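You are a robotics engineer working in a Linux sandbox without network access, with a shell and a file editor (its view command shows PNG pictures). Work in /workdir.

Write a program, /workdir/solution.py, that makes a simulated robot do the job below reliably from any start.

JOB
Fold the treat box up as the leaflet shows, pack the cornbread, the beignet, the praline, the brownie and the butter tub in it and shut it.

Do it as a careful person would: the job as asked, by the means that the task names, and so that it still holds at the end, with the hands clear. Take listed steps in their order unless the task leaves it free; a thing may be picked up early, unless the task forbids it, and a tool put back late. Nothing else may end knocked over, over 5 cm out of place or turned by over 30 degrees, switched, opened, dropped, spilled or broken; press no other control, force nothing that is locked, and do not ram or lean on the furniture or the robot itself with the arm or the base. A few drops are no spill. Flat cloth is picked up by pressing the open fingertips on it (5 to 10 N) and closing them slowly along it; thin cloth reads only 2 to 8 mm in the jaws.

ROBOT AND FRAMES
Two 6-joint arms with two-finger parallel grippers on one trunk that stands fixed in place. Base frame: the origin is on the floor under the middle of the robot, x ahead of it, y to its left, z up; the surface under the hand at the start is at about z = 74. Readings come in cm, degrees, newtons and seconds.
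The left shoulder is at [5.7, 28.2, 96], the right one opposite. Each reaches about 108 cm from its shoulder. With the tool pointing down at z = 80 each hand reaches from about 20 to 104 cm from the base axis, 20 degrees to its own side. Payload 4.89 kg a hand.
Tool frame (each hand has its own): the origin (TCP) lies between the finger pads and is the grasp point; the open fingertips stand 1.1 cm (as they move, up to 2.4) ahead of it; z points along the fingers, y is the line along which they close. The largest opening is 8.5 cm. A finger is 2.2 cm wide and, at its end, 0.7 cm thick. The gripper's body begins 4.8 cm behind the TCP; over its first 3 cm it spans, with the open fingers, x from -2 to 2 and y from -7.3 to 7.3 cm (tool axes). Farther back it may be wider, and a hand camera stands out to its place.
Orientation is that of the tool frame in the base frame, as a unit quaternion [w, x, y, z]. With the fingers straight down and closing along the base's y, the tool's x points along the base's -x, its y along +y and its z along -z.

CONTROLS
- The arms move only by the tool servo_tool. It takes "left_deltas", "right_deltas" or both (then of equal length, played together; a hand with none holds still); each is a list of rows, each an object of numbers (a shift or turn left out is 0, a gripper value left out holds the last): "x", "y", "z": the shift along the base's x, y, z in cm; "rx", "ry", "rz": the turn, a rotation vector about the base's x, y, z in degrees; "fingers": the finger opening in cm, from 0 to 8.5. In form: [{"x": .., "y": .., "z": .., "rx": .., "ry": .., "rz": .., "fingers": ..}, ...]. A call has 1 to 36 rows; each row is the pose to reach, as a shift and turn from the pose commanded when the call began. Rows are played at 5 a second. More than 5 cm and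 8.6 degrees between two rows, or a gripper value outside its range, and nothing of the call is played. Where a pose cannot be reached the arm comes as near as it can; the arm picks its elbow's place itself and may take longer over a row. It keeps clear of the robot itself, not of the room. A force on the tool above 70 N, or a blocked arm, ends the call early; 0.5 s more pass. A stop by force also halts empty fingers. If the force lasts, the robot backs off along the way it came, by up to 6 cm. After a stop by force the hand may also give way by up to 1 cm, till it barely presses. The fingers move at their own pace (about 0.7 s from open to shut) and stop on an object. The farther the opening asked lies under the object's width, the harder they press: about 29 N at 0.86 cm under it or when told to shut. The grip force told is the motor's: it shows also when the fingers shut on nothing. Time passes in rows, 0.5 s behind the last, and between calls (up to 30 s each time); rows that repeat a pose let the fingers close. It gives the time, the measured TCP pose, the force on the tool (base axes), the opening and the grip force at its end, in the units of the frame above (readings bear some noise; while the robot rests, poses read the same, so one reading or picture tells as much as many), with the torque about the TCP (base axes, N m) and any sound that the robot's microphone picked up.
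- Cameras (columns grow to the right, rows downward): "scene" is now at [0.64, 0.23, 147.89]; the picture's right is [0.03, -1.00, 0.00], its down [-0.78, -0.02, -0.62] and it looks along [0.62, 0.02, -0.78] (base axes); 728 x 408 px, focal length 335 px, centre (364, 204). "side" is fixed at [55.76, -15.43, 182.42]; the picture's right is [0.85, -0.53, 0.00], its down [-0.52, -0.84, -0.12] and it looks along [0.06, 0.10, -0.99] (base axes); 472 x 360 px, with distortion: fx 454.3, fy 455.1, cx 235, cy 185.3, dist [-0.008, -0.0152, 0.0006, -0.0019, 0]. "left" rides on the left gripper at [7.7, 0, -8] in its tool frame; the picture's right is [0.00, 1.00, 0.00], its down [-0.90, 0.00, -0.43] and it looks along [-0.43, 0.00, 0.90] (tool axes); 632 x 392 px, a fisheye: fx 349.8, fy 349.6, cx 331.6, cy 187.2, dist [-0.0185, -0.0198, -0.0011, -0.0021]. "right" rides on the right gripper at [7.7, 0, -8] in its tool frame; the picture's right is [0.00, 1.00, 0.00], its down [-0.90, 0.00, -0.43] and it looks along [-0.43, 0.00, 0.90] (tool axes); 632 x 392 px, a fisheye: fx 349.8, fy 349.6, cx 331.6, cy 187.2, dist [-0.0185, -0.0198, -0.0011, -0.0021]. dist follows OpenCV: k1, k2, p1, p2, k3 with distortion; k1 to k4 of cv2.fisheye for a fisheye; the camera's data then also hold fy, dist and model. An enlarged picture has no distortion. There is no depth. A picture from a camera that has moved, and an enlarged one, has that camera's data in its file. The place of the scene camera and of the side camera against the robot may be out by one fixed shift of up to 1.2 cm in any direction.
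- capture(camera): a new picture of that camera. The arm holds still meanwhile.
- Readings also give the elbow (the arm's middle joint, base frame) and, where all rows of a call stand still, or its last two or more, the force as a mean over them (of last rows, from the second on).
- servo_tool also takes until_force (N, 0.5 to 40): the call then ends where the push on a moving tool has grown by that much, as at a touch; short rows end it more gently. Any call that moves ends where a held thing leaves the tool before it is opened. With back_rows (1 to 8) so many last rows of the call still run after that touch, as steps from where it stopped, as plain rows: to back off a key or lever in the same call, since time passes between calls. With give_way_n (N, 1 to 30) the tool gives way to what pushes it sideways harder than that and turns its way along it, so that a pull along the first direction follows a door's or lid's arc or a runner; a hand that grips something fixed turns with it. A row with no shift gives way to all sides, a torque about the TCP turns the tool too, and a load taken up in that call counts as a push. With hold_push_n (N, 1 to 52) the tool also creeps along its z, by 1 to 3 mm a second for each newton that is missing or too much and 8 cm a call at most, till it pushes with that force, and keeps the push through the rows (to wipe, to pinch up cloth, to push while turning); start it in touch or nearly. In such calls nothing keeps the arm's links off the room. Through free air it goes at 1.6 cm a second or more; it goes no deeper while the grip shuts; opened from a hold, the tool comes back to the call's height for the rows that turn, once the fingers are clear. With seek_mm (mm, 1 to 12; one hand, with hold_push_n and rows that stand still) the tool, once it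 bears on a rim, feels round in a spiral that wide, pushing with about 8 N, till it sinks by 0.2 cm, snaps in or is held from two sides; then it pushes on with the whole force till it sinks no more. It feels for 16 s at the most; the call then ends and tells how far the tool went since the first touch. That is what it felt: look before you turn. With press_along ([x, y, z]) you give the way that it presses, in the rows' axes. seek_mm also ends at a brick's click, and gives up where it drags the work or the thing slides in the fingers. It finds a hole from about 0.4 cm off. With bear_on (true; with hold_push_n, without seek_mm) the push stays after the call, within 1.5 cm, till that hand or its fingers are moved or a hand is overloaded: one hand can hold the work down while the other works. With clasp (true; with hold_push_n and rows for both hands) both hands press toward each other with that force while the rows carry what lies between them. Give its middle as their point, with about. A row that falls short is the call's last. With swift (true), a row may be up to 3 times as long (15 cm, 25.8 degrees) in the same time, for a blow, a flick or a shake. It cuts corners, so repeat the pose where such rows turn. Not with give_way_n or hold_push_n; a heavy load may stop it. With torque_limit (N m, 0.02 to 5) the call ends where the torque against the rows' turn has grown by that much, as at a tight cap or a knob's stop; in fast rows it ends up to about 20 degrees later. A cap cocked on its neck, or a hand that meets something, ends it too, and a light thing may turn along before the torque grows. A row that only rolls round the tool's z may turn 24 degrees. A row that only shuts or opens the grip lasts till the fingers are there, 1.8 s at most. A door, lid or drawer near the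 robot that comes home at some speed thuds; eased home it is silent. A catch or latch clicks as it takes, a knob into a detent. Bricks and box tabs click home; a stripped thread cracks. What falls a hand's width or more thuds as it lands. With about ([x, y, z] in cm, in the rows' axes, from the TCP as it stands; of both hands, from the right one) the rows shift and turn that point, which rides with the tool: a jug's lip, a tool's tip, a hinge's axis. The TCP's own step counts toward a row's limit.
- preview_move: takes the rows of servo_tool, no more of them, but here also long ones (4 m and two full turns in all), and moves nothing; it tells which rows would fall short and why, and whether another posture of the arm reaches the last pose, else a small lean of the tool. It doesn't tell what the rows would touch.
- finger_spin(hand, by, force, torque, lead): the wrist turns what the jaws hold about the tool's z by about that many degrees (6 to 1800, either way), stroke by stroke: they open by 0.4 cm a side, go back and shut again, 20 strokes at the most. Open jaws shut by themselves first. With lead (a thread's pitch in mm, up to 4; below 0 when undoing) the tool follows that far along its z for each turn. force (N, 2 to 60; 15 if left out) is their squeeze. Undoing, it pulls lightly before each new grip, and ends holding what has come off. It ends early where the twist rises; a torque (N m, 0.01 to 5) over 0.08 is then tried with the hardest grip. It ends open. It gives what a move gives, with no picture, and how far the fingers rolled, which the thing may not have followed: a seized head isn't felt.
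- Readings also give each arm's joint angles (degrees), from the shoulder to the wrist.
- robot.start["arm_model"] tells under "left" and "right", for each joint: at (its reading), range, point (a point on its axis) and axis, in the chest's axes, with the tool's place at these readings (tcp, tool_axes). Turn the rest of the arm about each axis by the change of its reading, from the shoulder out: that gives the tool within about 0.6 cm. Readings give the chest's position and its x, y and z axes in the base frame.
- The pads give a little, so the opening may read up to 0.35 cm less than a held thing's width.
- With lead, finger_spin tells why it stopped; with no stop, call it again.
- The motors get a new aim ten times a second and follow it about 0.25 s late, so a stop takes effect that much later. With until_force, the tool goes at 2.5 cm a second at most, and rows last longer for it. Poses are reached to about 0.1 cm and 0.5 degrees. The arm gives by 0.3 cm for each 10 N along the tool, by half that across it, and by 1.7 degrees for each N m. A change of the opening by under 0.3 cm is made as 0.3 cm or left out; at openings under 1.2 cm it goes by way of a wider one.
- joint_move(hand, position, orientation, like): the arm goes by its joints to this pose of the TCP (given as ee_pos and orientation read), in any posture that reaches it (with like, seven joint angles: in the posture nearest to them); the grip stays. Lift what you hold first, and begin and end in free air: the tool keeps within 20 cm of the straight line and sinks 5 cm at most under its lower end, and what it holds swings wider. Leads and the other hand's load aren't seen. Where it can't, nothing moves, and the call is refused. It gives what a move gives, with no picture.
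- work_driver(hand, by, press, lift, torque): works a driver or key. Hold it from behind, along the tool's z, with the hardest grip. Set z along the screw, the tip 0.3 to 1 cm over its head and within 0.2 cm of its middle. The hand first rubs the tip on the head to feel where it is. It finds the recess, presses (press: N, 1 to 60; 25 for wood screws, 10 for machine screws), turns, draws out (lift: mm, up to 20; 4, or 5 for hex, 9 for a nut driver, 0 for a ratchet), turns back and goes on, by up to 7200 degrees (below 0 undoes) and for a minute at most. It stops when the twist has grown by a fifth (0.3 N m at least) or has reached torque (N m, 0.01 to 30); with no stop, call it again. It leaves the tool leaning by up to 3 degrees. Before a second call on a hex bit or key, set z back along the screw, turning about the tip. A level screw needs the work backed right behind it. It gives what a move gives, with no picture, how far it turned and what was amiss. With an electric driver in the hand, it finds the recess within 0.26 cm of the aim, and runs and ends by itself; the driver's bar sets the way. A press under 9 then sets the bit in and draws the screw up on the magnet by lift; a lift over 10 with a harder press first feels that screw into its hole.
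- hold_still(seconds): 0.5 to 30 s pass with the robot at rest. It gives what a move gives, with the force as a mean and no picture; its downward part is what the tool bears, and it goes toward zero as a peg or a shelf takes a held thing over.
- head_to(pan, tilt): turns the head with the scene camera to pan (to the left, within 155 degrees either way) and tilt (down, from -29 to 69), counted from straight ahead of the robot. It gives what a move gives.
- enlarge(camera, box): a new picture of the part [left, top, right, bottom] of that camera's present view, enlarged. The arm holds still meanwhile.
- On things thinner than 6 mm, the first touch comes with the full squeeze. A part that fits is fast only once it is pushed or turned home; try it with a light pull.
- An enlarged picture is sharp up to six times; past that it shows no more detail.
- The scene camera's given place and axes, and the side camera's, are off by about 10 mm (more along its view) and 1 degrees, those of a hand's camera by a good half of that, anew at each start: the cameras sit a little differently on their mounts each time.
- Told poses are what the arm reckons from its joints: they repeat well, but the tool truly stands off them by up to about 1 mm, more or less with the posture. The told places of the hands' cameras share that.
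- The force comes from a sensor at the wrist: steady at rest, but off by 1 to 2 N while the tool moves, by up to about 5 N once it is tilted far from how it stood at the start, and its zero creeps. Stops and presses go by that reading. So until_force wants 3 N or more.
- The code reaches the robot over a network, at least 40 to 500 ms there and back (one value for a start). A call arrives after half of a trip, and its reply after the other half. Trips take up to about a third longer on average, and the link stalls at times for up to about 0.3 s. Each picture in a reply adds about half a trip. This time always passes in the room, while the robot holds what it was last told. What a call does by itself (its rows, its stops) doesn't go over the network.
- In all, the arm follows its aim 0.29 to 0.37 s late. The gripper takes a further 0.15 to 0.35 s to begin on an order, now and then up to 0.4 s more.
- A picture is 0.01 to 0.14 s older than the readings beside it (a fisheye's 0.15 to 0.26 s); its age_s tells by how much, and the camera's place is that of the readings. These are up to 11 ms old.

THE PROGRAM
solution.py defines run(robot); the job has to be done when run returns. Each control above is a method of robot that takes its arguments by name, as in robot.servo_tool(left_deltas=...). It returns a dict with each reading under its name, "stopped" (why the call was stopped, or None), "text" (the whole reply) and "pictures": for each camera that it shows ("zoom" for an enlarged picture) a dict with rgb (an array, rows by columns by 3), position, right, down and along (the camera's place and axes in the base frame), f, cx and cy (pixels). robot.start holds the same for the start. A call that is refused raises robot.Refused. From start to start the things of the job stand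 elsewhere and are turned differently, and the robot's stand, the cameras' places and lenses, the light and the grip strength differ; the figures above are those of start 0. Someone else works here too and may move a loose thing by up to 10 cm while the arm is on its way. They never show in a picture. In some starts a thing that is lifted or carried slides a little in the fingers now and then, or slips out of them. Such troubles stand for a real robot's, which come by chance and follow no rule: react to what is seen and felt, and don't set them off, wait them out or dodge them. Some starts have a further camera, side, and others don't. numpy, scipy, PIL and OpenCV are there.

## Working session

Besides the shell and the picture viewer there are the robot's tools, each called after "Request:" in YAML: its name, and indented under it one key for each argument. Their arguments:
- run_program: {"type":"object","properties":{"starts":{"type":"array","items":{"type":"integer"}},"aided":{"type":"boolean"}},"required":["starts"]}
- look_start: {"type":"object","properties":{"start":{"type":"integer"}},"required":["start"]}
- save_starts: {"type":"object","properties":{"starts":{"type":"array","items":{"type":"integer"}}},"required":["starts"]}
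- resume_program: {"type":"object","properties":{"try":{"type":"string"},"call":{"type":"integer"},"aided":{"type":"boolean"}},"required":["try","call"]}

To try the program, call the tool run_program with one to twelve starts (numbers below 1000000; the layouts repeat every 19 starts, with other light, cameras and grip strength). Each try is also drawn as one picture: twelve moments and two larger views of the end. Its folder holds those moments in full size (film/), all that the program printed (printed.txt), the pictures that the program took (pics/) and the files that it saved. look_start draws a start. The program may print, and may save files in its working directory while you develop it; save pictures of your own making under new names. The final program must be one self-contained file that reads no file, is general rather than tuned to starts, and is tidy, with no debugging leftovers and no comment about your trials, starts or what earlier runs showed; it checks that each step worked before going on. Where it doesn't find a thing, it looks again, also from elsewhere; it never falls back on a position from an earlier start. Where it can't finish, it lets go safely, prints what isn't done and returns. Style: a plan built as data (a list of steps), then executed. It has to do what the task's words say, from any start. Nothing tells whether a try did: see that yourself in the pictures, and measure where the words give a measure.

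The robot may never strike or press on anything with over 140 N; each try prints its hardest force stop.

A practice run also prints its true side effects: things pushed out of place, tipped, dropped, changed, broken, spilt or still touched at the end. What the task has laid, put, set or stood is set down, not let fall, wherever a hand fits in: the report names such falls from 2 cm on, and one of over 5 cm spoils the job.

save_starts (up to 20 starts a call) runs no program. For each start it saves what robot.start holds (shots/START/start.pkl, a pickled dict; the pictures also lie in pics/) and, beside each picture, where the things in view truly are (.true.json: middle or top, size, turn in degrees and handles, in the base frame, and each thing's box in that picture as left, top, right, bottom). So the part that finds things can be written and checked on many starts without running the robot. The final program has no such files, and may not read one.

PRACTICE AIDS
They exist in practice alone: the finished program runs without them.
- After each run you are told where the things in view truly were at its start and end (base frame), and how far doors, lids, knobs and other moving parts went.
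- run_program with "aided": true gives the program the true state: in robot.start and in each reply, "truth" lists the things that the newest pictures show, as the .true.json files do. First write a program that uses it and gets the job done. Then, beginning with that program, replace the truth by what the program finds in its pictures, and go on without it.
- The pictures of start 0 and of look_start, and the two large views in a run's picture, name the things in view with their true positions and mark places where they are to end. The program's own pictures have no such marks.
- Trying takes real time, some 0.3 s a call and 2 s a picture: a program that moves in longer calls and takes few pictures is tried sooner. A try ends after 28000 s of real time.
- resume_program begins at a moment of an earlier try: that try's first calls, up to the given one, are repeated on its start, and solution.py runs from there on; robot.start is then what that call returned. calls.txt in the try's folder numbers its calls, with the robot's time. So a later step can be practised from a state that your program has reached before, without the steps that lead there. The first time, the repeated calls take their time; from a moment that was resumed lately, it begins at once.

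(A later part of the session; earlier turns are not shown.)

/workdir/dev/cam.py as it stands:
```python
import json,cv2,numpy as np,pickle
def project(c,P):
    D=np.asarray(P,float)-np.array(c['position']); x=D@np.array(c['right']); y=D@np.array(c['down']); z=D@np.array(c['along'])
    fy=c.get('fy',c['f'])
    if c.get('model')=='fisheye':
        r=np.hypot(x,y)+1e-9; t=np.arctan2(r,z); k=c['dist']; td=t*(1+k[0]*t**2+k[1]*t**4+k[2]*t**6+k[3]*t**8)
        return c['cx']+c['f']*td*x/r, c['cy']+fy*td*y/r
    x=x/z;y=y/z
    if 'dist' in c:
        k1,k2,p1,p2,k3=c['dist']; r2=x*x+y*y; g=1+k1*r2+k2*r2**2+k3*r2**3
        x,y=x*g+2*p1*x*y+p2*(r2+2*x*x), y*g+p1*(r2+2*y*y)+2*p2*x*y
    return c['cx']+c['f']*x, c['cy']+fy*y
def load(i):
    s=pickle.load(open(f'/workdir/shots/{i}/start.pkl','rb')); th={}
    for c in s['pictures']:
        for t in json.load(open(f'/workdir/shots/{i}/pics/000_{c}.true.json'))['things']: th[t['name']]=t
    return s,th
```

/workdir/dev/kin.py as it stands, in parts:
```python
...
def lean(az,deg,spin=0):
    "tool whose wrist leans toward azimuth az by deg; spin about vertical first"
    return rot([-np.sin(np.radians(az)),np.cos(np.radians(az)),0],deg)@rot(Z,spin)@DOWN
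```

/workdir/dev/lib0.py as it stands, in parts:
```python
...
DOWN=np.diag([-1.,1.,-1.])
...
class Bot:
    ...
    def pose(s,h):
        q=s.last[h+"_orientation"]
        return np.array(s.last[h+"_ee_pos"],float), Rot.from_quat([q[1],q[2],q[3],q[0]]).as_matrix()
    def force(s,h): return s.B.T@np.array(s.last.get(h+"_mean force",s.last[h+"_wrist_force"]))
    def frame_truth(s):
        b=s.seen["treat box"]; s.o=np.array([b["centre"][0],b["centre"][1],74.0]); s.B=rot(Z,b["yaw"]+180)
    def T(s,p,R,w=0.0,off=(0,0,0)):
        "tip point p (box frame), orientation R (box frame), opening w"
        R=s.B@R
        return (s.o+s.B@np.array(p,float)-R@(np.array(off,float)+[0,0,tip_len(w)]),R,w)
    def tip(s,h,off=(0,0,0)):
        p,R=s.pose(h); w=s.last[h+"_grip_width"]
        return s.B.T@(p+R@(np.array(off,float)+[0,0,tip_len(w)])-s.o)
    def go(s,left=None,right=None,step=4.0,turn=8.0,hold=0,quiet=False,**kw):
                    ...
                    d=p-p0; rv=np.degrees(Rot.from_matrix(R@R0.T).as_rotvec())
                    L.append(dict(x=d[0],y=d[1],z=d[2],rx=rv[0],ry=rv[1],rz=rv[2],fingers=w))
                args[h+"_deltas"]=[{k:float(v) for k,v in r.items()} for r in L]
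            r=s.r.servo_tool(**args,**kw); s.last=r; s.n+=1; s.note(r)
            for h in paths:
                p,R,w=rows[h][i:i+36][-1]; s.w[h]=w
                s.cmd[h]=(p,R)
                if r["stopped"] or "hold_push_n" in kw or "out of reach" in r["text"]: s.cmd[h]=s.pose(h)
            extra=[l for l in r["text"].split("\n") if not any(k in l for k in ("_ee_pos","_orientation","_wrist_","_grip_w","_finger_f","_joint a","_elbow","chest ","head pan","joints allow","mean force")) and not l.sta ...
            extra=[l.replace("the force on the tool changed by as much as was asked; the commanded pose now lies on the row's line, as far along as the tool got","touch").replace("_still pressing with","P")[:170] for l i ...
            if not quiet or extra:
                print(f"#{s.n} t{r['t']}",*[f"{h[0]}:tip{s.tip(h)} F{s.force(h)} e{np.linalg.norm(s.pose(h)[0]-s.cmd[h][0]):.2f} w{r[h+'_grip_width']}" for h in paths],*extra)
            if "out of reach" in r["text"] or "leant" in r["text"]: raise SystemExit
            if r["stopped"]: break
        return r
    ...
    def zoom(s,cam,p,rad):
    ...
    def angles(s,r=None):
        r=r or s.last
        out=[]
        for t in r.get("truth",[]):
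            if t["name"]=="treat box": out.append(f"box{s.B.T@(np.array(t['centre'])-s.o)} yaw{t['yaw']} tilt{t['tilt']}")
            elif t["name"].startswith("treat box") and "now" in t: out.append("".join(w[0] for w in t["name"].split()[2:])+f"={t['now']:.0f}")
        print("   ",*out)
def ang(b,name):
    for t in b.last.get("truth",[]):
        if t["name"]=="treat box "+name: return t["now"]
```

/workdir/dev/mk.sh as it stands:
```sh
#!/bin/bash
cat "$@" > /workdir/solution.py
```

View /workdir/runs/014_start5/film.png

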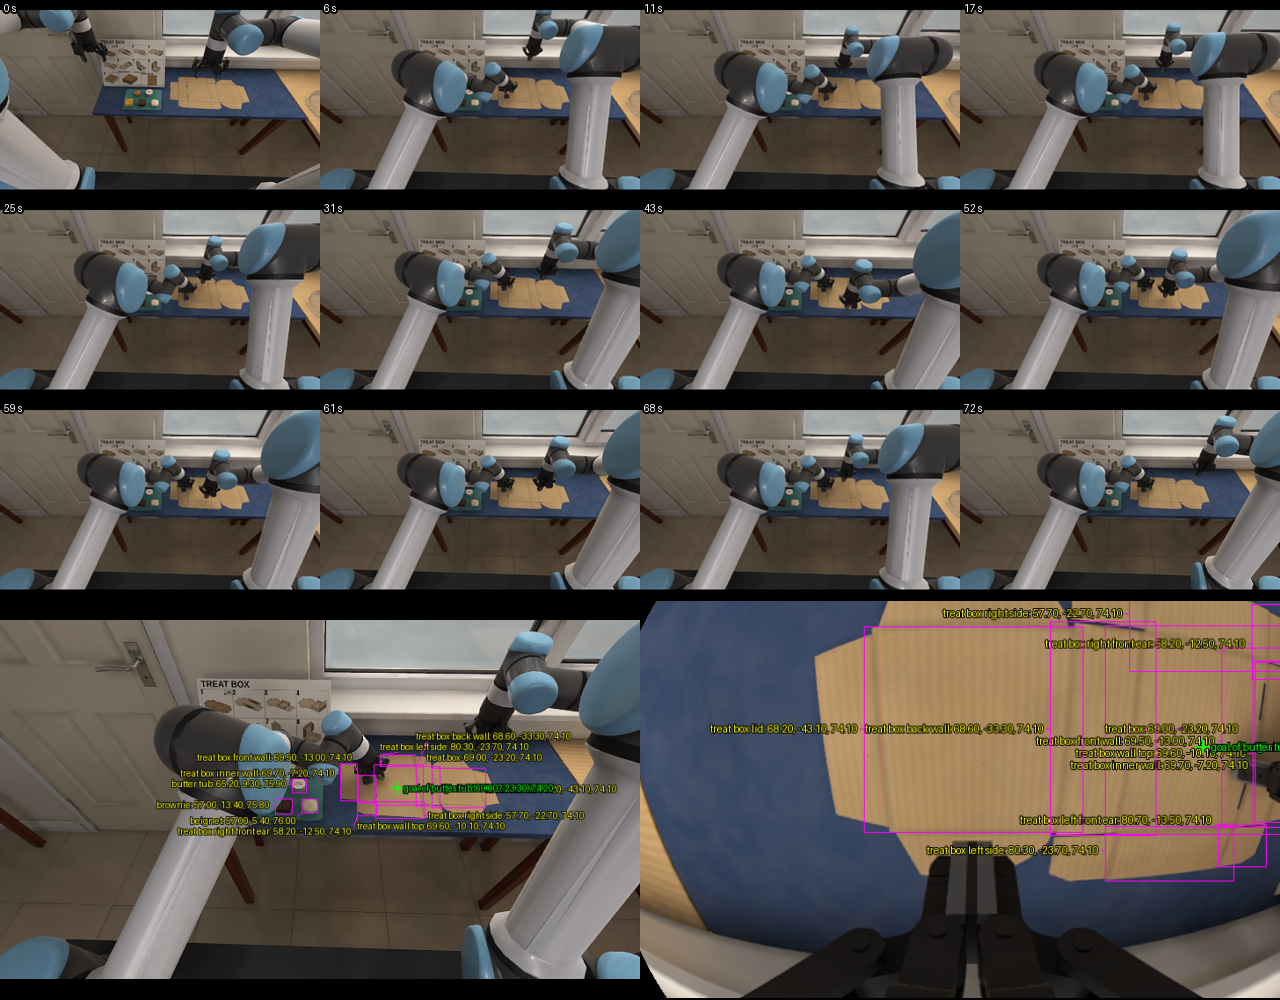

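```bash
cd /workdir; cat > dev/t.py <<'EOF'
import sys; sys.path.insert(0,'dev')
from cam import *
from PIL import Image, ImageDraw
i=int(sys.argv[1]); s,th=load(i); lx=th['box leaflet']['centre'][0]; print(lx, {k:np.round(c['position'],0) for k,c in s['pictures'].items()})
W=Image.new('RGB',(1400,820)); pos={'scene':(0,0),'side':(740,0),'right':(0,420),'left':(700,420)}
for k,c in s['pictures'].items():
    im=Image.fromarray(c['rgb']); d=ImageDraw.Draw(im)
    for (dep,z,col) in eval(sys.argv[2]):
        P=np.array([[lx-32+dep,y,z] for y in np.arange(-60,0,3)]); u,v=project(c,P)
        for a,b in zip(u,v): d.ellipse([a-1,b-1,a+1,b+1],fill=col)
    W.paste(im,pos[k])
W.save('/tmp/a.png')
EOF
python3 dev/t.py 5 "[(0,74,'red'),(45,74,'red'),(43,86,'lime'),(40,88,'yellow')]"
```

```text
81.9 {'scene': array([  1.,   0., 148.]), 'right': array([ 45., -20., 110.]), 'left': array([ 52.,  33., 113.]), 'side': array([ 65., -20., 185.])}
```

View /tmp/a.png

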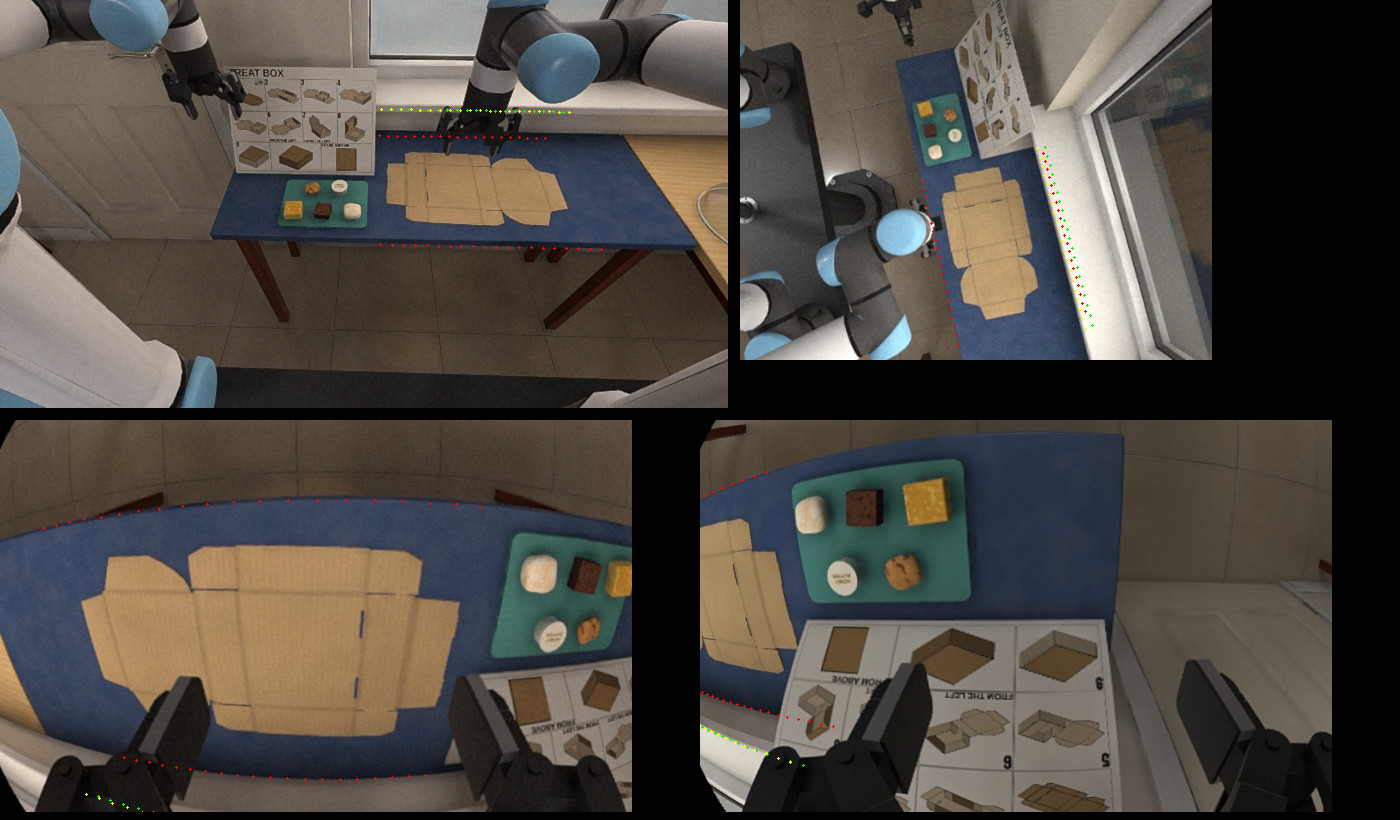

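```bash
cd /workdir; python3 - <<'EOF'
import re
s=open('dev/lib0.py').read()
s=s.replace('"joints allow","mean force"))','"joints allow","mean force","stops so far","still pressing"))')
s=s.replace('''            if not quiet or extra:''','''            if not quiet or [l for l in extra if "touch" not in l]:''')
s=s.replace('''            if "out of reach" in r["text"] or "leant" in r["text"]: raise SystemExit''','''            if "out of reach" in r["text"] or "leant" in r["text"] or "its limit" in r["text"]: raise SystemExit''')
s=s.replace('''elif t["name"].startswith("treat box") and "now" in t:''','''elif t["name"].startswith("treat box") and "now" in t and abs(t["now"])>1:''')
open('dev/lib0.py','w').write(s)
EOF
cat > dev/ops0.py <<'EOF'
def V(*a): return np.array(a,float)
def hold(b,h,xy,R,push=14,z=0.19):
    low=1.1*abs(R[2,0])+0.65*abs(R[2,1])
    b.go(**{h:[b.T((*xy,z+8),R),b.T((*xy,z+low+0.6),R)]},quiet=True)
    b.go(**{h:b.T((*xy,z-0.6),R)},step=0.25,until_force=4,quiet=True)
    b.go(**{h:[(*b.cmd[h],0)]*4},hold_push_n=push,press_along=[0,0,-1],bear_on=True,quiet=True)
def unhold(b,h,up=9):
    p,R=b.pose(h); b.cmd[h]=(p,R)
    b.go(**{h:[(p+[0,0,1],R,b.w[h]),(p+[0,0,up],R,b.w[h])]},quiet=True)
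def flap(b,h,hinge,out,L,R,final,name,mode,pre=0.12):
    "friction lift of a flat flap, then push it over"
    hinge=V(*hinge,0); out=V(*out,0); off=(-1.1*np.sign(R[:,0]@out),0,0)
    def P(r,z): return b.T(hinge+out*r+Z*z,R,0,off)
    b.go(**{h:[P(L+0.6,7),P(L+0.6,0.5)]},quiet=True); f0=b.force(h)
    b.go(**{h:P(L+0.6,-0.5)},step=0.1,until_force=3,quiet=True)
    z0=b.tip(h,off)[2]+0.03*(b.force(h)-f0)[2]; print("table",z0,b.force(h)-f0)
    b.go(**{h:[P(L+0.6,z0),P(L-0.6,z0)]},step=0.1,until_force=4)
    e=(b.tip(h,off)-hinge)@out
    def edge(a,drop,pre): a=np.radians(a); return P(e-pre-L*(1-np.cos(a)),z0+max(0,L*np.sin(a)-drop))
    if mode==0:
        b.go(**{h:[edge(0,0,pre)]+[edge(a,0,pre+0.5*np.radians(a)) for a in (5,12,19,25)]},hold=1); print("  1st",ang(b,name))
    else:
        b.go(**{h:[edge(0,0,0)]*3+[edge(a,0,0) for a in (4,9,14,19,24,29)]},hold=1,hold_push_n=7,press_along=list(-b.B@out)); print("  1st",ang(b,name))
    b.go(**{h:[P(e+0.3,z0+1.8),P(e+0.3,z0+0.1)]},quiet=True); print("  free",ang(b,name))
    b.go(**{h:P(e-0.6,z0+0.1)},step=0.1,until_force=4)
    path=[edge(a,0.3,pre+0.05) for a in (4,10,17,24,31,38,45,52)]
    r=L*0.76
    path+=[P(r*np.cos(a)+0.09*np.sin(a),0.1+r*np.sin(a)-0.09*np.cos(a)) for a in np.radians(np.arange(70,final+1,10))]
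    b.go(**{h:path},hold=3); print("  held",ang(b,name))
    back=[P(r*np.cos(a)+0.09*np.sin(a),0.1+r*np.sin(a)-0.09*np.cos(a)) for a in np.radians(np.arange(final,89,-20))]
    b.go(**{h:back+[P(2,r+0.5),P(2,9)]},quiet=True); b.angles()
def ear(b,h,sx,sy,R,side=78,final=150,z=2.8):
    c=V(sx*(8.6+(z+0.7)/np.tan(np.radians(side))),sy*7.23,z); r=4.2
    def P(a,dz=0): a=np.radians(a); return b.T(c+V(-sx*r*np.sin(a),sy*r*np.cos(a),dz),R)
    b.go(**{h:[P(-42,6),P(-42)]},quiet=True)
    b.go(**{h:[P(a) for a in np.linspace(-42,final,12)]},hold=2); b.angles()
    b.go(**{h:[P(a) for a in np.linspace(final,50,4)]+[P(50,6)]},quiet=True); b.angles()
EOF
cat > dev/e4.py <<'EOF'
def run(robot):
    b=Bot(robot); b.frame_truth(); mode=int(abs(robot.start["pictures"]["scene"]["f"]-335)>1e-6 and robot.start["pictures"]["scene"]["f"]!=F5); print(b.o,mode)
    RL=lean(120,35)
    b.go(right=b.T((15,-6,18),DOWN),left=b.T((-5,8,20),RL),quiet=True)
    b.go(right=b.T((16,-6,13.5),DOWN),quiet=True)
    b.go(right=b.T((24,-6,13.5),DOWN),step=0.5,until_force=4); print(b.pose("right")[0])
    b.go(right=b.T((13,-6,13.5),lean(180,15)),quiet=True)
    hold(b,"left",(-2,4),RL)
    flap(b,"right",(8.6,-4),(1,0),5.43,lean(180,15),150,"left side",mode)
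    b.go(right=b.T((0,-12,12),DOWN),quiet=True)
    unhold(b,"left",3); b.frame_truth()
    RL=lean(105,35)
    hold(b,"left",(2,4.5),RL)
    b.go(right=b.T((-16,-6,10),DOWN),quiet=True)
    flap(b,"right",(-8.6,-4),(-1,0),5.43,lean(0,8),150,"right side",mode)
    b.frame_truth()
    ear(b,"right",-1,-1,DOWN)
    b.go(right=b.T((0,-12,10),DOWN),quiet=True)
    ear(b,"right",1,-1,lean(180,5))
    b.go(right=b.T((0,-20,15),DOWN),quiet=True)
    b.zoom("right",(0,0,2),14)
EOF
python3 - <<'EOF'
import pickle
f=pickle.load(open('/workdir/shots/5/start.pkl','rb'))['pictures']['scene']['f']; print(f)
open('/workdir/dev/e4.py','a').write(f"F5={f!r}\n")
EOF
dev/mk.sh dev/lib0.py dev/kin.py dev/ops0.py dev/e4.py
```

```text
338.3
```

Request:
run_program:
  starts: [5,24]
  aided: true

```text
start 5: the program ran to its end; ended at 73 s after 39 calls; force stops 0; side effects: treat box is still touched; picture: runs/015_start5/film.png
truly, at the start (base frame, cm): treat box middle [68.9, -23.1, 74.1], turned 178.0 degrees; cornbread middle [57.0, 21.4, 75.9], turned -86.0 degrees; treat box inside top [68.9, -23.2, 74.2], turned 178.0 degrees; beignet middle [57.0, 5.4, 76.0], turned -87.0 degrees; praline middle [65.2, 17.3, 75.7], turned -70.0 degrees; brownie middle [57.0, 13.4, 75.8], turned -96.0 degrees; butter tub middle [65.2, 9.3, 75.9], turned -90.0 degrees; treat box right side middle [57.6, -22.6, 74.1], turned to -0.0 degrees (shut 90.0, open 0.0); treat box right front ear middle [58.0, -12.5, 74.1], turned to -0.0 degrees (shut 90.0, open 0.0); treat box right back ear middle [57.2, -32.7, 74.1], turned to 0.0 degrees (shut 90.0, open 0.0); treat box front wall middle [69.3, -12.9, 74.1], turned to -0.0 degrees (shut 90.0, open 0.0); box leaflet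 middle [81.9, 20.5, 87.3], turned -90.0 degrees; treat box wall top middle [69.4, -10.0, 74.1], turned to -0.0 degrees (shut 90.0, open 0.0); treat box inner wall middle [69.5, -7.1, 74.1], turned to -0.0 degrees (shut 90.0, open 0.0); treat box back wall middle [68.5, -33.3, 74.1], turned to -0.0 degrees (shut 90.0, open 0.0); teal cutting board middle [61.0, 13.4, 74.4], turned -90.0 degrees
truly, at the end (base frame, cm): treat box middle [67.0, -21.0, 74.1], turned 166.0 degrees; cornbread middle [57.0, 21.4, 75.9], turned -86.0 degrees; treat box inside top [66.9, -21.2, 74.2], turned 166.0 degrees; beignet middle [57.0, 5.4, 76.0], turned -87.0 degrees; praline middle [65.2, 17.3, 75.7], turned -70.0 degrees; brownie middle [57.0, 13.4, 75.8], turned -96.0 degrees; butter tub middle [65.2, 9.3, 75.9], turned -90.0 degrees; treat box front wall middle [69.4, -11.2, 74.1], turned to 0.6 degrees (shut 90.0, open 0.0); treat box left side middle [76.0, -23.2, 76.7], turned to 75.5 degrees (shut 90.0, open 0.0); treat box left front ear middle [78.5, -13.4, 76.7], turned to -2.9 degrees (shut 90.0, open 0.0); treat box wall top middle [70.1, -8.3, 74.2], turned to 1.2 degrees (shut 90.0, open 0.0); treat box inner wall middle [70.7, -5.5, 74.3], turned to -0.0 degrees (shut 90.0, open 0.0); treat box right side middle [56.0, -18.4, 74.1], turned to 0.1 degrees (shut 90.0, open 0.0); treat box back wall middle [64.5, -30.9, 74.1], turned to 0.0 degrees (shut 90.0, open 0.0); treat box right front ear middle [58.4, -8.5, 74.2], turned to 1.2 degrees (shut 90.0, open 0.0); treat box left back ear middle [73.2, -32.9, 76.8], turned to 8.3 degrees (shut 90.0, open 0.0)
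truly, parts that move: treat box right side turns from 90 (shut) to 0 (open) degrees: -0 at the start, -0 to 0.1 on the way, 0.1 at the end; treat box right front ear turns from 90 (shut) to 0 (open) degrees: -0 at the start, -0 to 1.2 on the way, 1.2 at the end; treat box right back ear turns from 90 (shut) to 0 (open) degrees: 0 at the start, 0 to 0 on the way, 0 at the end; treat box front wall turns from 90 (shut) to 0 (open) degrees: -0 at the start, -0 to 0.6 on the way, 0.6 at the end; treat box wall top turns from 90 (shut) to 0 (open) degrees: -0 at the start, -0 to 1.2 on the way, 1.2 at the end; treat box inner wall turns from 90 (shut) to 0 (open) degrees: -0 at the start, -0 to -0 on the way, -0 at the end; treat box back wall turns from 90 (shut) to 0 (open) degrees: -0 at the start, -0 to -0 on the way, 0 at the end; treat box left back ear turns from 90 (shut) to 0 (open) degrees: 0 at the start, -15.7 to 8.3 on the way, 8.3 at the end
[ 68.9 -23.1  74. ] 0
#3 t6.7 r:tip[19.24 -6.02 13.51] F[-0.8   0.07 -0.6 ] e0.00 w0.0 stopped in row 8 (right hand): touch
[ 87.92 -29.79  89.93]
table -0.03899327985396883 [ 0.3   0.01 -0.1 ]
#10 t19.5 r:tip[15.08 -4.06  0.26] F[ 1.51 -0.15  0.4 ] e0.00 w0.0 stopped in row 11 (right hand): touch
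#11 t21.4 r:tip[14.44 -4.09  2.6 ] F[ 7.59 -2.44  1.3 ] e0.21 w0.0
  1st 25.7
  free 6.8
#13 t24.1 r:tip[15.08 -3.93  0.42] F[ 0.81 -0.37  0.2 ] e0.00 w0.0 stopped in row 5 (right hand): touch
#14 t28.7 r:tip[ 6.23 -4.    2.65] F[5.02 0.3  4.91] e0.16 w0.0
  held 145.8
    box[-0.1 -0.1  0.1] yaw177.0 tilt0 ls=76 lbe=-2 lfe=-2
table -0.033642031015091105 [-0.3  -0.02 -0.2 ]
#24 t43.8 r:tip[-15.62  -3.96   0.15] F[ 0.03 -0.6   0.1 ] e0.00 w0.0 stopped in row 4 (right hand): touch
#25 t45.6 r:tip[-14.79  -3.96   2.39] F[ 0.14 -0.69 -0.3 ] e0.04 w0.0
  1st 0.0
  free 0.0
#27 t49.1 r:tip[-15.06  -3.99   0.17] F[-2.81  0.05  1.7 ] e0.06 w0.0
#28 t53.7 r:tip[-6.16 -4.03  2.36] F[ 0.21 -0.45 -0.01] e0.05 w0.0
  held 0.0
    box[0.  0.  0.1] yaw177.0 tilt0 lfe=-2 ls=75
#31 t60.6 r:tip[-7.2  -3.61  2.79] F[ 0.31 -0.52  0.05] e0.05 w0.0
    box[0.  0.  0.1] yaw177.0 tilt0 lfe=-2 ls=75
    box[0.  0.  0.1] yaw177.0 tilt0 lfe=-2 ls=75
#35 t68.8 r:tip[ 7.22 -3.56  2.79] F[ 0.47 -0.82 -0.21] e0.03 w0.0
    box[-1.91  2.1   0.1 ] yaw166.0 tilt0 ls=91 lbe=5 lfe=-3 wt=1 rfe=1
    box[-1.91  2.1   0.1 ] yaw166.0 tilt0 ls=76 lbe=8 lfe=-3 wt=1

start 24: the program ran to its end; ended at 76 s after 39 calls; force stops 0; side effects: treat box is still touched; picture: runs/015_start24/film.png
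truly, at the start (base frame, cm): treat box middle [68.9, -23.1, 74.1], turned 178.0 degrees; cornbread middle [57.0, 21.4, 75.9], turned -86.0 degrees; treat box inside top [68.9, -23.2, 74.2], turned 178.0 degrees; beignet middle [57.0, 5.4, 76.0], turned -87.0 degrees; praline middle [65.2, 17.3, 75.7], turned -70.0 degrees; brownie middle [57.0, 13.4, 75.8], turned -96.0 degrees; butter tub middle [65.2, 9.3, 75.9], turned -90.0 degrees; treat box front wall middle [69.3, -12.9, 74.1], turned to -0.0 degrees (shut 90.0, open 0.0); treat box wall top middle [69.4, -10.0, 74.1], turned to -0.0 degrees (shut 90.0, open 0.0); box leaflet middle [81.9, 20.5, 87.3], turned -90.0 degrees; treat box inner wall middle [69.5, -7.1, 74.1], turned to -0.0 degrees (shut 90.0, open 0.0); treat box left side middle [80.2, -23.5, 74.1], turned to -0.0 degrees (shut 90.0, open 0.0); treat box right side middle [57.6, -22.6, 74.1], turned to -0.0 degrees (shut 90.0, open 0.0); treat box left front ear middle [80.5, -13.4, 74.1], turned to -0.0 degrees (shut 90.0, open 0.0); treat box right front ear middle [58.0, -12.5, 74.1], turned to -0.0 degrees (shut 90.0, open 0.0); treat box back wall middle [68.5, -33.3, 74.1], turned to -0.0 degrees (shut 90.0, open 0.0)
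truly, at the end (base frame, cm): treat box middle [67.2, -21.4, 74.1], turned 169.0 degrees; cornbread middle [57.0, 21.4, 75.9], turned -86.0 degrees; treat box inside top [67.2, -21.5, 74.2], turned 169.0 degrees; beignet middle [57.0, 5.4, 76.0], turned -87.0 degrees; praline middle [65.2, 17.3, 75.7], turned -70.0 degrees; brownie middle [57.0, 13.4, 75.8], turned -96.0 degrees; butter tub middle [65.2, 9.3, 75.9], turned -90.0 degrees; treat box front wall middle [69.3, -11.4, 74.1], turned to 0.6 degrees (shut 90.0, open 0.0); treat box left side middle [76.3, -23.2, 76.7], turned to 75.6 degrees (shut 90.0, open 0.0); treat box left front ear middle [78.5, -13.3, 76.7], turned to -3.1 degrees (shut 90.0, open 0.0); treat box wall top middle [69.8, -8.6, 74.2], turned to 1.2 degrees (shut 90.0, open 0.0); treat box inner wall middle [70.4, -5.7, 74.2], turned to -0.0 degrees (shut 90.0, open 0.0); treat box right side middle [56.2, -19.2, 74.1], turned to 0.1 degrees (shut 90.0, open 0.0); treat box right front ear middle [58.2, -9.2, 74.2], turned to 1.0 degrees (shut 90.0, open 0.0); treat box back wall middle [65.2, -31.4, 74.1], turned to 0.0 degrees (shut 90.0, open 0.0); treat box left back ear middle [74.0, -33.1, 76.8], turned to 6.9 degrees (shut 90.0, open 0.0)
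truly, parts that move: treat box front wall turns from 90 (shut) to 0 (open) degrees: -0 at the start, -0 to 0.6 on the way, 0.6 at the end; treat box wall top turns from 90 (shut) to 0 (open) degrees: -0 at the start, -0 to 1.2 on the way, 1.2 at the end; treat box inner wall turns from 90 (shut) to 0 (open) degrees: -0 at the start, -0 to -0 on the way, -0 at the end; treat box left side turns from 90 (shut) to 0 (open) degrees: -0 at the start, -0 to 145.7 on the way, 75.6 at the end; treat box right side turns from 90 (shut) to 0 (open) degrees: -0 at the start, -0 to 0.1 on the way, 0.1 at the end; treat box left front ear turns from 90 (shut) to 0 (open) degrees: -0 at the start, -15.5 to -0 on the way, -3.1 at the end; treat box right front ear turns from 90 (shut) to 0 (open) degrees: -0 at the start, -0 to 1 on the way, 1 at the end; treat box back wall turns from 90 (shut) to 0 (open) degrees: -0 at the start, -0 to 0.1 on the way, 0 at the end
[ 68.9 -23.1  74. ] 1
#3 t6.3 r:tip[19.2  -6.02 13.5 ] F[-1.11  0.36 -0.7 ] e0.00 w0.0 stopped in row 9 (right hand): touch
[ 87.89 -29.79  89.92]
table -0.027861846768402983 [1.09 0.34 0.3 ]
#10 t20.2 r:tip[15.04 -4.06  0.27] F[ 2.36 -1.62  0.7 ] e0.00 w0.0 stopped in row 11 (right hand): touch
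#11 t22.9 r:tip[14.23 -3.92  2.9 ] F[ 1.02 -0.46 -0.4 ] e0.00 w0.0
  1st 1.3
  free 1.3
#13 t25.9 r:tip[15.03 -4.06  0.42] F[ 2.01 -0.13  0.2 ] e0.00 w0.0 stopped in row 7 (right hand): touch
#14 t30.5 r:tip[ 6.22 -3.96  2.65] F[ 5.07 -0.8   5.64] e0.15 w0.0
  held 145.7
    box[-0.1 -0.   0.1] yaw177.0 tilt0 ls=76 lbe=-2 lfe=-2
table -0.05286749505833563 [ 0.32 -0.38 -0.8 ]
#24 t45.7 r:tip[-15.61  -4.     0.12] F[0.47 0.63 0.  ] e0.00 w0.0 stopped in row 5 (right hand): touch
#25 t48.3 r:tip[-13.96  -3.96   2.69] F[-0.02  0.4   0.  ] e0.00 w0.0
  1st 0.1
  free 0.1
#27 t51.9 r:tip[-14.99  -4.08   0.23] F[-0.03  0.5   0.2 ] e0.09 w0.0
#28 t56.5 r:tip[-6.16 -4.08  2.4 ] F[0.06 0.62 0.43] e0.08 w0.0
  held 0.1
    box[0.1  0.01 0.1 ] yaw177.0 tilt0 lfe=-2 ls=76
#31 t63.5 r:tip[-7.27 -3.6   2.82] F[ 0.33 -0.14  0.11] e0.03 w0.0
    box[0.  0.  0.1] yaw177.0 tilt0 lfe=-2 ls=75
    box[0.  0.  0.1] yaw177.0 tilt0 lfe=-2 ls=75
#35 t71.8 r:tip[ 7.16 -3.63  2.82] F[ 0.69 -0.83 -0.16] e0.09 w0.0
    box[-1.79  1.61  0.1 ] yaw169.0 tilt0 ls=96 lbe=4 lfe=-3 wt=1
    box[-1.79  1.61  0.1 ] yaw169.0 tilt0 ls=76 lbe=7 lfe=-3 wt=1
```

```bash
cd /workdir; for d in $(ls -d runs/* | tail -2); do stat -c '%y %n' $d/solution.py $d/printed.txt $d/film; done
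```

```text
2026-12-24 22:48:22.203703044 +0000 runs/015_start24/solution.py
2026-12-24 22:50:46.704292611 +0000 runs/015_start24/printed.txt
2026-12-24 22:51:27.824294345 +0000 runs/015_start24/film
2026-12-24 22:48:27.338698827 +0000 runs/015_start5/solution.py
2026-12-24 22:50:52.544292857 +0000 runs/015_start5/printed.txt
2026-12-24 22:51:34.156294612 +0000 runs/015_start5/film
```

```bash
cd /workdir; cat > dev/a_core.py <<'EOF'
"""Folds the flat treat box as its leaflet shows, packs the five foods in it and shuts it.

Lengths are in cm and angles in degrees. The box frame has its origin on the table under the middle
of the box's base, y toward the front wall and x across, toward the side that is farther from the robot.
"""
from collections import namedtuple
from itertools import product

import cv2
import numpy as np
from scipy.optimize import least_squares
from scipy.spatial.distance import cdist
from scipy.spatial.transform import Rotation

HANDS = ("left", "right")
OTHER = {"left": "right", "right": "left"}
X, Y, Z = np.eye(3)
DOWN = np.diag([-1.0, 1.0, -1.0])
Pose = namedtuple("Pose", "p R w")


class Trouble(Exception):
    """A step did not work out."""


# ---------------------------------------------------------------- geometry

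def vec(*values):
    return np.array(values, float)


def unit(v):
    return np.asarray(v, float) / np.linalg.norm(v)


def sin(degrees):
    return np.sin(np.radians(degrees))


def cos(degrees):
    return np.cos(np.radians(degrees))


def wrap(degrees, period=360):
    return (degrees + period / 2) % period - period / 2


def heading(v):
    return np.degrees(np.arctan2(v[1], v[0]))


def turned(rotvec):
    return cv2.Rodrigues(np.radians(np.asarray(rotvec, float)))[0]


def rotvec_of(R):
    return np.degrees(Rotation.from_matrix(R).as_rotvec())


def tool(camera, toward=0.0, lean=0.0):
    """Fingers down with the hand camera at one heading, then the wrist leant toward another."""
    return turned(lean * vec(-sin(toward), cos(toward), 0)) @ turned((camera + 180) * Z) @ DOWN


def tip_length(w):
    """How far the fingertips stand ahead of the TCP at opening w."""
    return np.sqrt(5.715 ** 2 - (w / 2 - 0.6) ** 2) - 3.26


class Frame:
    """A place and a heading on the table."""

    def __init__(self, origin, yaw):
        self.origin, self.yaw, self.R = vec(*origin), float(yaw), turned(yaw * Z)

    def out(self, points):
        return np.asarray(points, float) @ self.R.T + self.origin

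    def into(self, points):
        return (np.asarray(points, float) - self.origin) @ self.R

    def tip(self, point, R, w=0.0, part=(0, 0, 0)):
        """The TCP pose that puts the fingertips, or a part of them in tool axes, at a point of this frame."""
        R = self.R @ R
        return Pose(self.out(point) - R @ (vec(*part) + tip_length(w) * Z), R, w)


def raised(pose, height):
    return Pose(pose.p + height * Z, pose.R, pose.w)


# ---------------------------------------------------------------- the box

CARD = 0.19
WALL = 5.42
Panel = namedtuple("Panel", "parent hinge out outline")


def both_halves(half):
    return half + [(-x, y) for x, y in reversed(half)]


def box_panels():
    """The panels of the flat blank, each with a point of its crease and the way it lies from there."""
    panels = {
        "base": Panel(None, (0, 0), (1, 0), both_halves([(8.6, -7.46), (8.6, 7.46)])),
        "front wall": Panel("base", (0, 7.46), (0, 1), both_halves([(8.65, 7.46), (8.65, 12.87)])),
        "wall top": Panel("front wall", (0, 12.87), (0, 1), both_halves([(8.4, 12.87), (8.4, 13.35)])),
        "inner wall": Panel("wall top", (0, 13.35), (0, 1), both_halves(
            [(8.37, 13.35), (8.08, 18.57), (6.39, 18.57), (6.39, 18.77), (3.1, 18.77), (3.1, 18.57)])),
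        "back wall": Panel("base", (0, -7.46), (0, -1), both_halves([(8.6, -12.87), (8.6, -7.46)])),
        "lid": Panel("back wall", (0, -12.87), (0, -1), both_halves([(8.28, -27.07), (8.28, -12.87)])),
        "flap": Panel("lid", (0, -27.07), (0, -1), both_halves([(6.65, -31.67), (7.78, -27.07)])),
    }
    side = [(8.6, -7.23), (14.03, -7.23), (14.03, 7.23), (8.6, 7.23)]
    ear = [(8.85, 7.23), (13.87, 7.23), (13.87, 11.26), (12.88, 13.2), (8.85, 13.2)]
    wing = [(8.28, -13.3), (9.25, -13.46), (10.23, -14.1), (11.15, -15.14), (12.07, -16.55), (13.08, -18.4),
            (13.08, -24.65), (8.28, -26.5)]
    for name, sx in (("far", 1), ("near", -1)):
        panels[f"{name} side"] = Panel("base", (8.6 * sx, 0), (sx, 0), [(x * sx, y) for x, y in side])
        panels[f"{name} wing"] = Panel("lid", (8.28 * sx, -21.5), (sx, 0), [(x * sx, y) for x, y in wing])
        for end, sy in (("front", 1), ("back", -1)):
            panels[f"{name} {end} ear"] = Panel(f"{name} side", (8.6 * sx, 7.23 * sy), (0, sy),
                                                [(x * sx, y * sy) for x, y in ear])
    return panels


PANELS = box_panels()


def folded(name, points, angles):
    """Where points of a flat panel are in the box frame, with the creases at these angles."""
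    points = np.asarray(points, float)
    while name != "base":
        panel = PANELS[name]
        hinge = vec(*panel.hinge, CARD / 2)
        points = (points - hinge) @ turned(np.cross(vec(*panel.out, 0), Z) * angles.get(name, 0)).T + hinge
        name = panel.parent
    return points


def along_outline(outline, spacing):
    corners = np.array(outline, float)
    return np.vstack([np.linspace(a, b, int(np.linalg.norm(b - a) / spacing) + 1, endpoint=False)
                      for a, b in zip(corners, np.roll(corners, -1, 0))])


def card_points(angles):
    """Points on the card that stands up from the table, for keeping clear of it."""
    points = [vec(0, 0, -50)[None]]
    for name, panel in PANELS.items():
        rim = along_outline(panel.outline, 1.4)
        flat = np.vstack([rim, (rim[::2] + rim.mean(0)) / 2])
        spots = folded(name, np.c_[flat, np.full(len(flat), CARD / 2)], angles)
        points.append(spots[spots[:, 2] > 0.8])
    return np.vstack(points)


# ---------------------------------------------------------------- the arms

JOINT_LIMITS = vec((-165, -90, 12, -60, 15, -168), (165, 107, 156, 268, 165, 168))
LINKS = ((0, 1, 8, 5.5), (1, 2, 3, 5.8), (2, 3, 12, 4.2), (3, 4, 4, 4.2), (4, 5, 4, 4.2), (5, 6, 4, 4.0))
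FINGER_BALLS = 6


def arm_joints(hand, pose):
    """The joint angles and the points between the links at a pose, or None where it is out of reach."""
    mirror = vec(1, -1 if hand == "left" else 1, 1)
    shoulder = vec(6, -42, 96)
    along, across = mirror * pose.R[:, 2], mirror * pose.R[:, 0]
    wrist = mirror * pose.p - 24.21 * along
    away = np.hypot(*(wrist - shoulder)[:2])
    if away <= 14:
        return None
    q1 = np.radians(heading(wrist - shoulder)) - np.arcsin(13.4 / away)
    ahead, aside = vec(np.cos(q1), np.sin(q1), 0), vec(-np.sin(q1), np.cos(q1), 0)
    roll = np.arcsin(np.clip(-along @ aside, -0.999, 0.999))
    up = -(along + np.sin(roll) * aside)
    pitch = np.arctan2(up @ ahead, up[2])
    link = np.cos(pitch) * ahead - np.sin(pitch) * Z
    bend = wrist - 10 * link
    far, high = (bend - shoulder) @ ahead, (bend - shoulder)[2]
    fold = (far ** 2 + high ** 2 - 42.5 ** 2 - 39.2 ** 2) / (2 * 42.5 * 39.2)
    if abs(fold) > 1:
        return None
    q3 = np.arccos(fold)
    q2 = np.arctan2(far, high) - np.arctan2(39.2 * np.sin(q3), 42.5 + 39.2 * fold)
    q6 = np.arctan2(-link @ (mirror * pose.R[:, 1]) * -mirror[1] * -1, -link @ across)
    elbow = shoulder + 0.7 * aside + 42.5 * (np.sin(q2) * ahead + np.cos(q2) * Z)
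    points = np.array([shoulder + 13.8 * aside, elbow + 13.1 * aside, elbow, bend - 12.7 * aside, bend, wrist,
                       wrist + 13 * along])
    return np.degrees([q1, q2, q3, q2 + q3 - pitch, roll + np.pi / 2, q6]), points * mirror


def arm_balls(hand, pose):
    """Balls (x, y, z, radius) that cover an arm, its fingers first, or None where it cannot take the pose."""
    found = arm_joints(hand, pose)
    if found is None or (found[0] < JOINT_LIMITS[0]).any() or (found[0] > JOINT_LIMITS[1]).any():
        return None
    half, tip = pose.w / 2, tip_length(pose.w)
    balls = [(0, s * (half + 0.45), tip - h, 1.1) for h in (1.1, 2.4, 3.7) for s in (1, -1)]
    balls += [(0, s * (half + 1.4), tip - 5.6, 1.9) for s in (1, -1)]
    balls += [(0, s * (4.5 + 0.2 * half), -6.4, 1.9) for s in (1, -1)]
    balls += [(0, 0, -7.6, 3.0), (-3.4, 0, -10.5, 2.7), (5, 0, -10.8, 2.0), (8.2, 0, -10.3, 2.6)]
    balls = np.array(balls, float)
    balls[:, :3] = balls[:, :3] @ pose.R.T + pose.p
    links = [np.c_[np.linspace(found[1][a], found[1][b], n), np.full(n, radius)] for a, b, n, radius in LINKS]
    return np.vstack([balls] + links)


def gap(a, b):
    return (cdist(a[:, :3], b[:, :3]) - a[:, 3:] - b[:, 3]).min()


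def between(hand, a, b, step, turn):
    """Poses from a to b in even rows; the hand spins the way that its last joint allows."""
    def tilt_and_spin(pose):
        axis = np.cross(Z, -pose.R[:, 2])
        tilt = axis * np.degrees(np.arccos(np.clip(-pose.R[2, 2], -1, 1))) / max(np.linalg.norm(axis), 1e-9)
        spin = heading(-(turned(-tilt) @ pose.R)[:, 0])
        found = arm_joints(hand, pose)
        if found is not None:
            joints = (found[0][0] - found[0][5]) * (-1 if hand == "left" else 1)
            spin = joints + wrap(spin - joints)
        return tilt + spin * Z

    first, last = tilt_and_spin(a), tilt_and_spin(b)
    count = max(1, int(np.ceil(max(np.linalg.norm(b.p - a.p) / step, np.linalg.norm(last - first) / turn) - 1e-6)))

    def at(f):
        now = first + f * (last - first)
        return Pose(a.p + f * (b.p - a.p), turned(now * (1, 1, 0)) @ turned(now * Z) @ DOWN, a.w + f * (b.w - a.w))
    return at, count


def rows_through(paths, step=4.5, turn=7.8):
    """Rows that lead each hand through its poses, the hands keeping pace with each other."""
    rows = {hand: [] for hand in paths}
    for i in range(1, max(map(len, paths.values()))):
        legs = {hand: between(hand, path[min(i - 1, len(path) - 1)], path[min(i, len(path) - 1)], step, turn)
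                for hand, path in paths.items()}
        count = max(n for _, n in legs.values())
        for hand, (at, _) in legs.items():
            rows[hand] += [at(k / count) for k in range(1, count + 1)]
    return rows


class Room:
    """The fixed things. The table's frame has x inward from its front edge and y = 0 at the leaflet's middle."""

    def __init__(self, table):
        self.table = table

    def clearance(self, balls):
        """How far an arm is from the room and from the robot's own stand and shoulder."""
        if balls is None:
            return -20.0
        depth, along, height = self.table.into(balls[:, :3]).T
        radius = balls[:, 3]

        def outside(*beyond):
            beyond = np.array(beyond)
            return np.linalg.norm(np.maximum(beyond, 0), axis=0) + np.minimum(beyond.max(0), 0) - radius

        slope = ((22.4 - depth) * 26.5 + height * 16.6) / np.hypot(26.5, 16.6)
        gaps = [outside(39.0 - depth, height - 14.4), outside(45 - depth, -22 - along), outside(53 - depth),
                outside(slope, height - 26.7, np.abs(along) - 21.2),
                outside(depth - 21, np.abs(along + 7) - 12.5, height - 3.4)[FINGER_BALLS:],
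                outside(height)[FINGER_BALLS:], outside(balls[:, 0] - 15, balls[:, 2] - 82)]
        return min(min(g.min() for g in gaps), gap(balls[:FINGER_BALLS + 8], balls[FINGER_BALLS + 8:FINGER_BALLS + 11]) - 3.5)


class Arms:
    """Moves the two arms and keeps track of what they were told."""

    def __init__(self, robot):
        self.robot, self.reply = robot, robot.start
        self.told = {hand: self.pose(hand) for hand in HANDS}

    def pose(self, hand):
        w, x, y, z = self.reply[hand + "_orientation"]
        return Pose(vec(*self.reply[hand + "_ee_pos"]), Rotation.from_quat([x, y, z, w]).as_matrix(),
                    float(np.clip(self.reply[hand + "_grip_width"], 0, 8.5)))

    def force(self, hand):
        return vec(*self.reply.get(hand + "_mean force", self.reply[hand + "_wrist_force"]))

    def fingertip(self, hand, part=(0, 0, 0)):
        pose = self.pose(hand)
        return pose.p + pose.R @ (vec(*part) + tip_length(pose.w) * Z)

    def play(self, rows, **options):
        """Plays rows of poses and tells whether a touch that was asked for ended them."""
        for first in range(0, max(map(len, rows.values())), 36):
            chunk = {hand: poses[first:first + 36] for hand, poses in rows.items()}
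            for hand, poses in chunk.items():
                told = self.told[hand]
                options[hand + "_deltas"] = [
                    dict(zip(("x", "y", "z", "rx", "ry", "rz", "fingers"),
                             map(float, np.r_[pose.p - told.p, rotvec_of(pose.R @ told.R.T), np.clip(pose.w, 0, 8.5)])))
                    for pose in poses]
            self.reply = self.robot.servo_tool(**options)
            text, stopped = self.reply["text"], self.reply["stopped"]
            fell_short = "out of reach" in text
            for hand, poses in chunk.items():
                self.told[hand] = poses[-1]
                if stopped or fell_short or "hold_push_n" in options:
                    self.told[hand] = self.pose(hand)._replace(w=poses[-1].w)
            if stopped and "as much as was asked" in text:
                return True
            if stopped or fell_short:
                raise Trouble(f"a move ended early ({stopped or 'out of reach'})")
        return False

    def move(self, hand, poses, step=4.5, turn=7.8, dwell=0, **options):
        rows = rows_through({hand: [self.told[hand]] + list(poses)}, step, turn)[hand]
        return self.play({hand: rows + rows[-1:] * dwell}, **options)
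EOF
cat > dev/t.py <<'EOF'
exec(open('dev/a_core.py').read())
src=open('dev/kin.py').read(); ns=dict(np=np,Z=Z,DOWN=DOWN); exec(src,ns)
rng=np.random.default_rng(0)
for k in range(6):
    h=HANDS[k%2]; P=Pose(vec(45,-10,80)+rng.normal(0,5,3),tool(rng.uniform(0,360),rng.uniform(0,360),30),0)
    q=arm_joints(h,P)[0]; print(h,np.round(q-ns['arm'](h,P.p,P.R)[0],2),np.round(q))
for h in HANDS:
  for c in (180,210,90):
    P=Pose(vec(45,-10,80),tool(c),0); q=arm_joints(h,P)[0]; print(h,c,np.round(q[[0,5]]),heading(-P.R[:,0]))
EOF
python3 dev/t.py
```

```text
left [  0.    0.    0.    0.    0.  252.1] [ 45.  48.  65.  85. 101. 126.]
right [ 0.    0.    0.    0.    0.   -1.41] [ 20.  28.  99. 105.  70.  -1.]
left [  0.     0.     0.     0.     0.   225.49] [ 51.  54.  81. 114. 111. 113.]
right [   0.      0.      0.      0.      0.   -210.57] [  37.   26.  136.  176.  117. -105.]
left [   0.      0.      0.      0.      0.   -202.78] [  48.   38.  106.  144.  120. -101.]
right [  0.     0.     0.     0.     0.   108.11] [  9.  33. 144. 198.  69.  54.]
left 180 [ 41. -41.] -1.4033418597069752e-14
left 210 [ 41. -71.] 30.000000000000004
left 90 [41. 49.] -90.00000000000001
right 180 [ 24. -24.] -1.4033418597069752e-14
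right 210 [24.  6.] 30.000000000000004
right 90 [  24. -114.] -90.00000000000001
```

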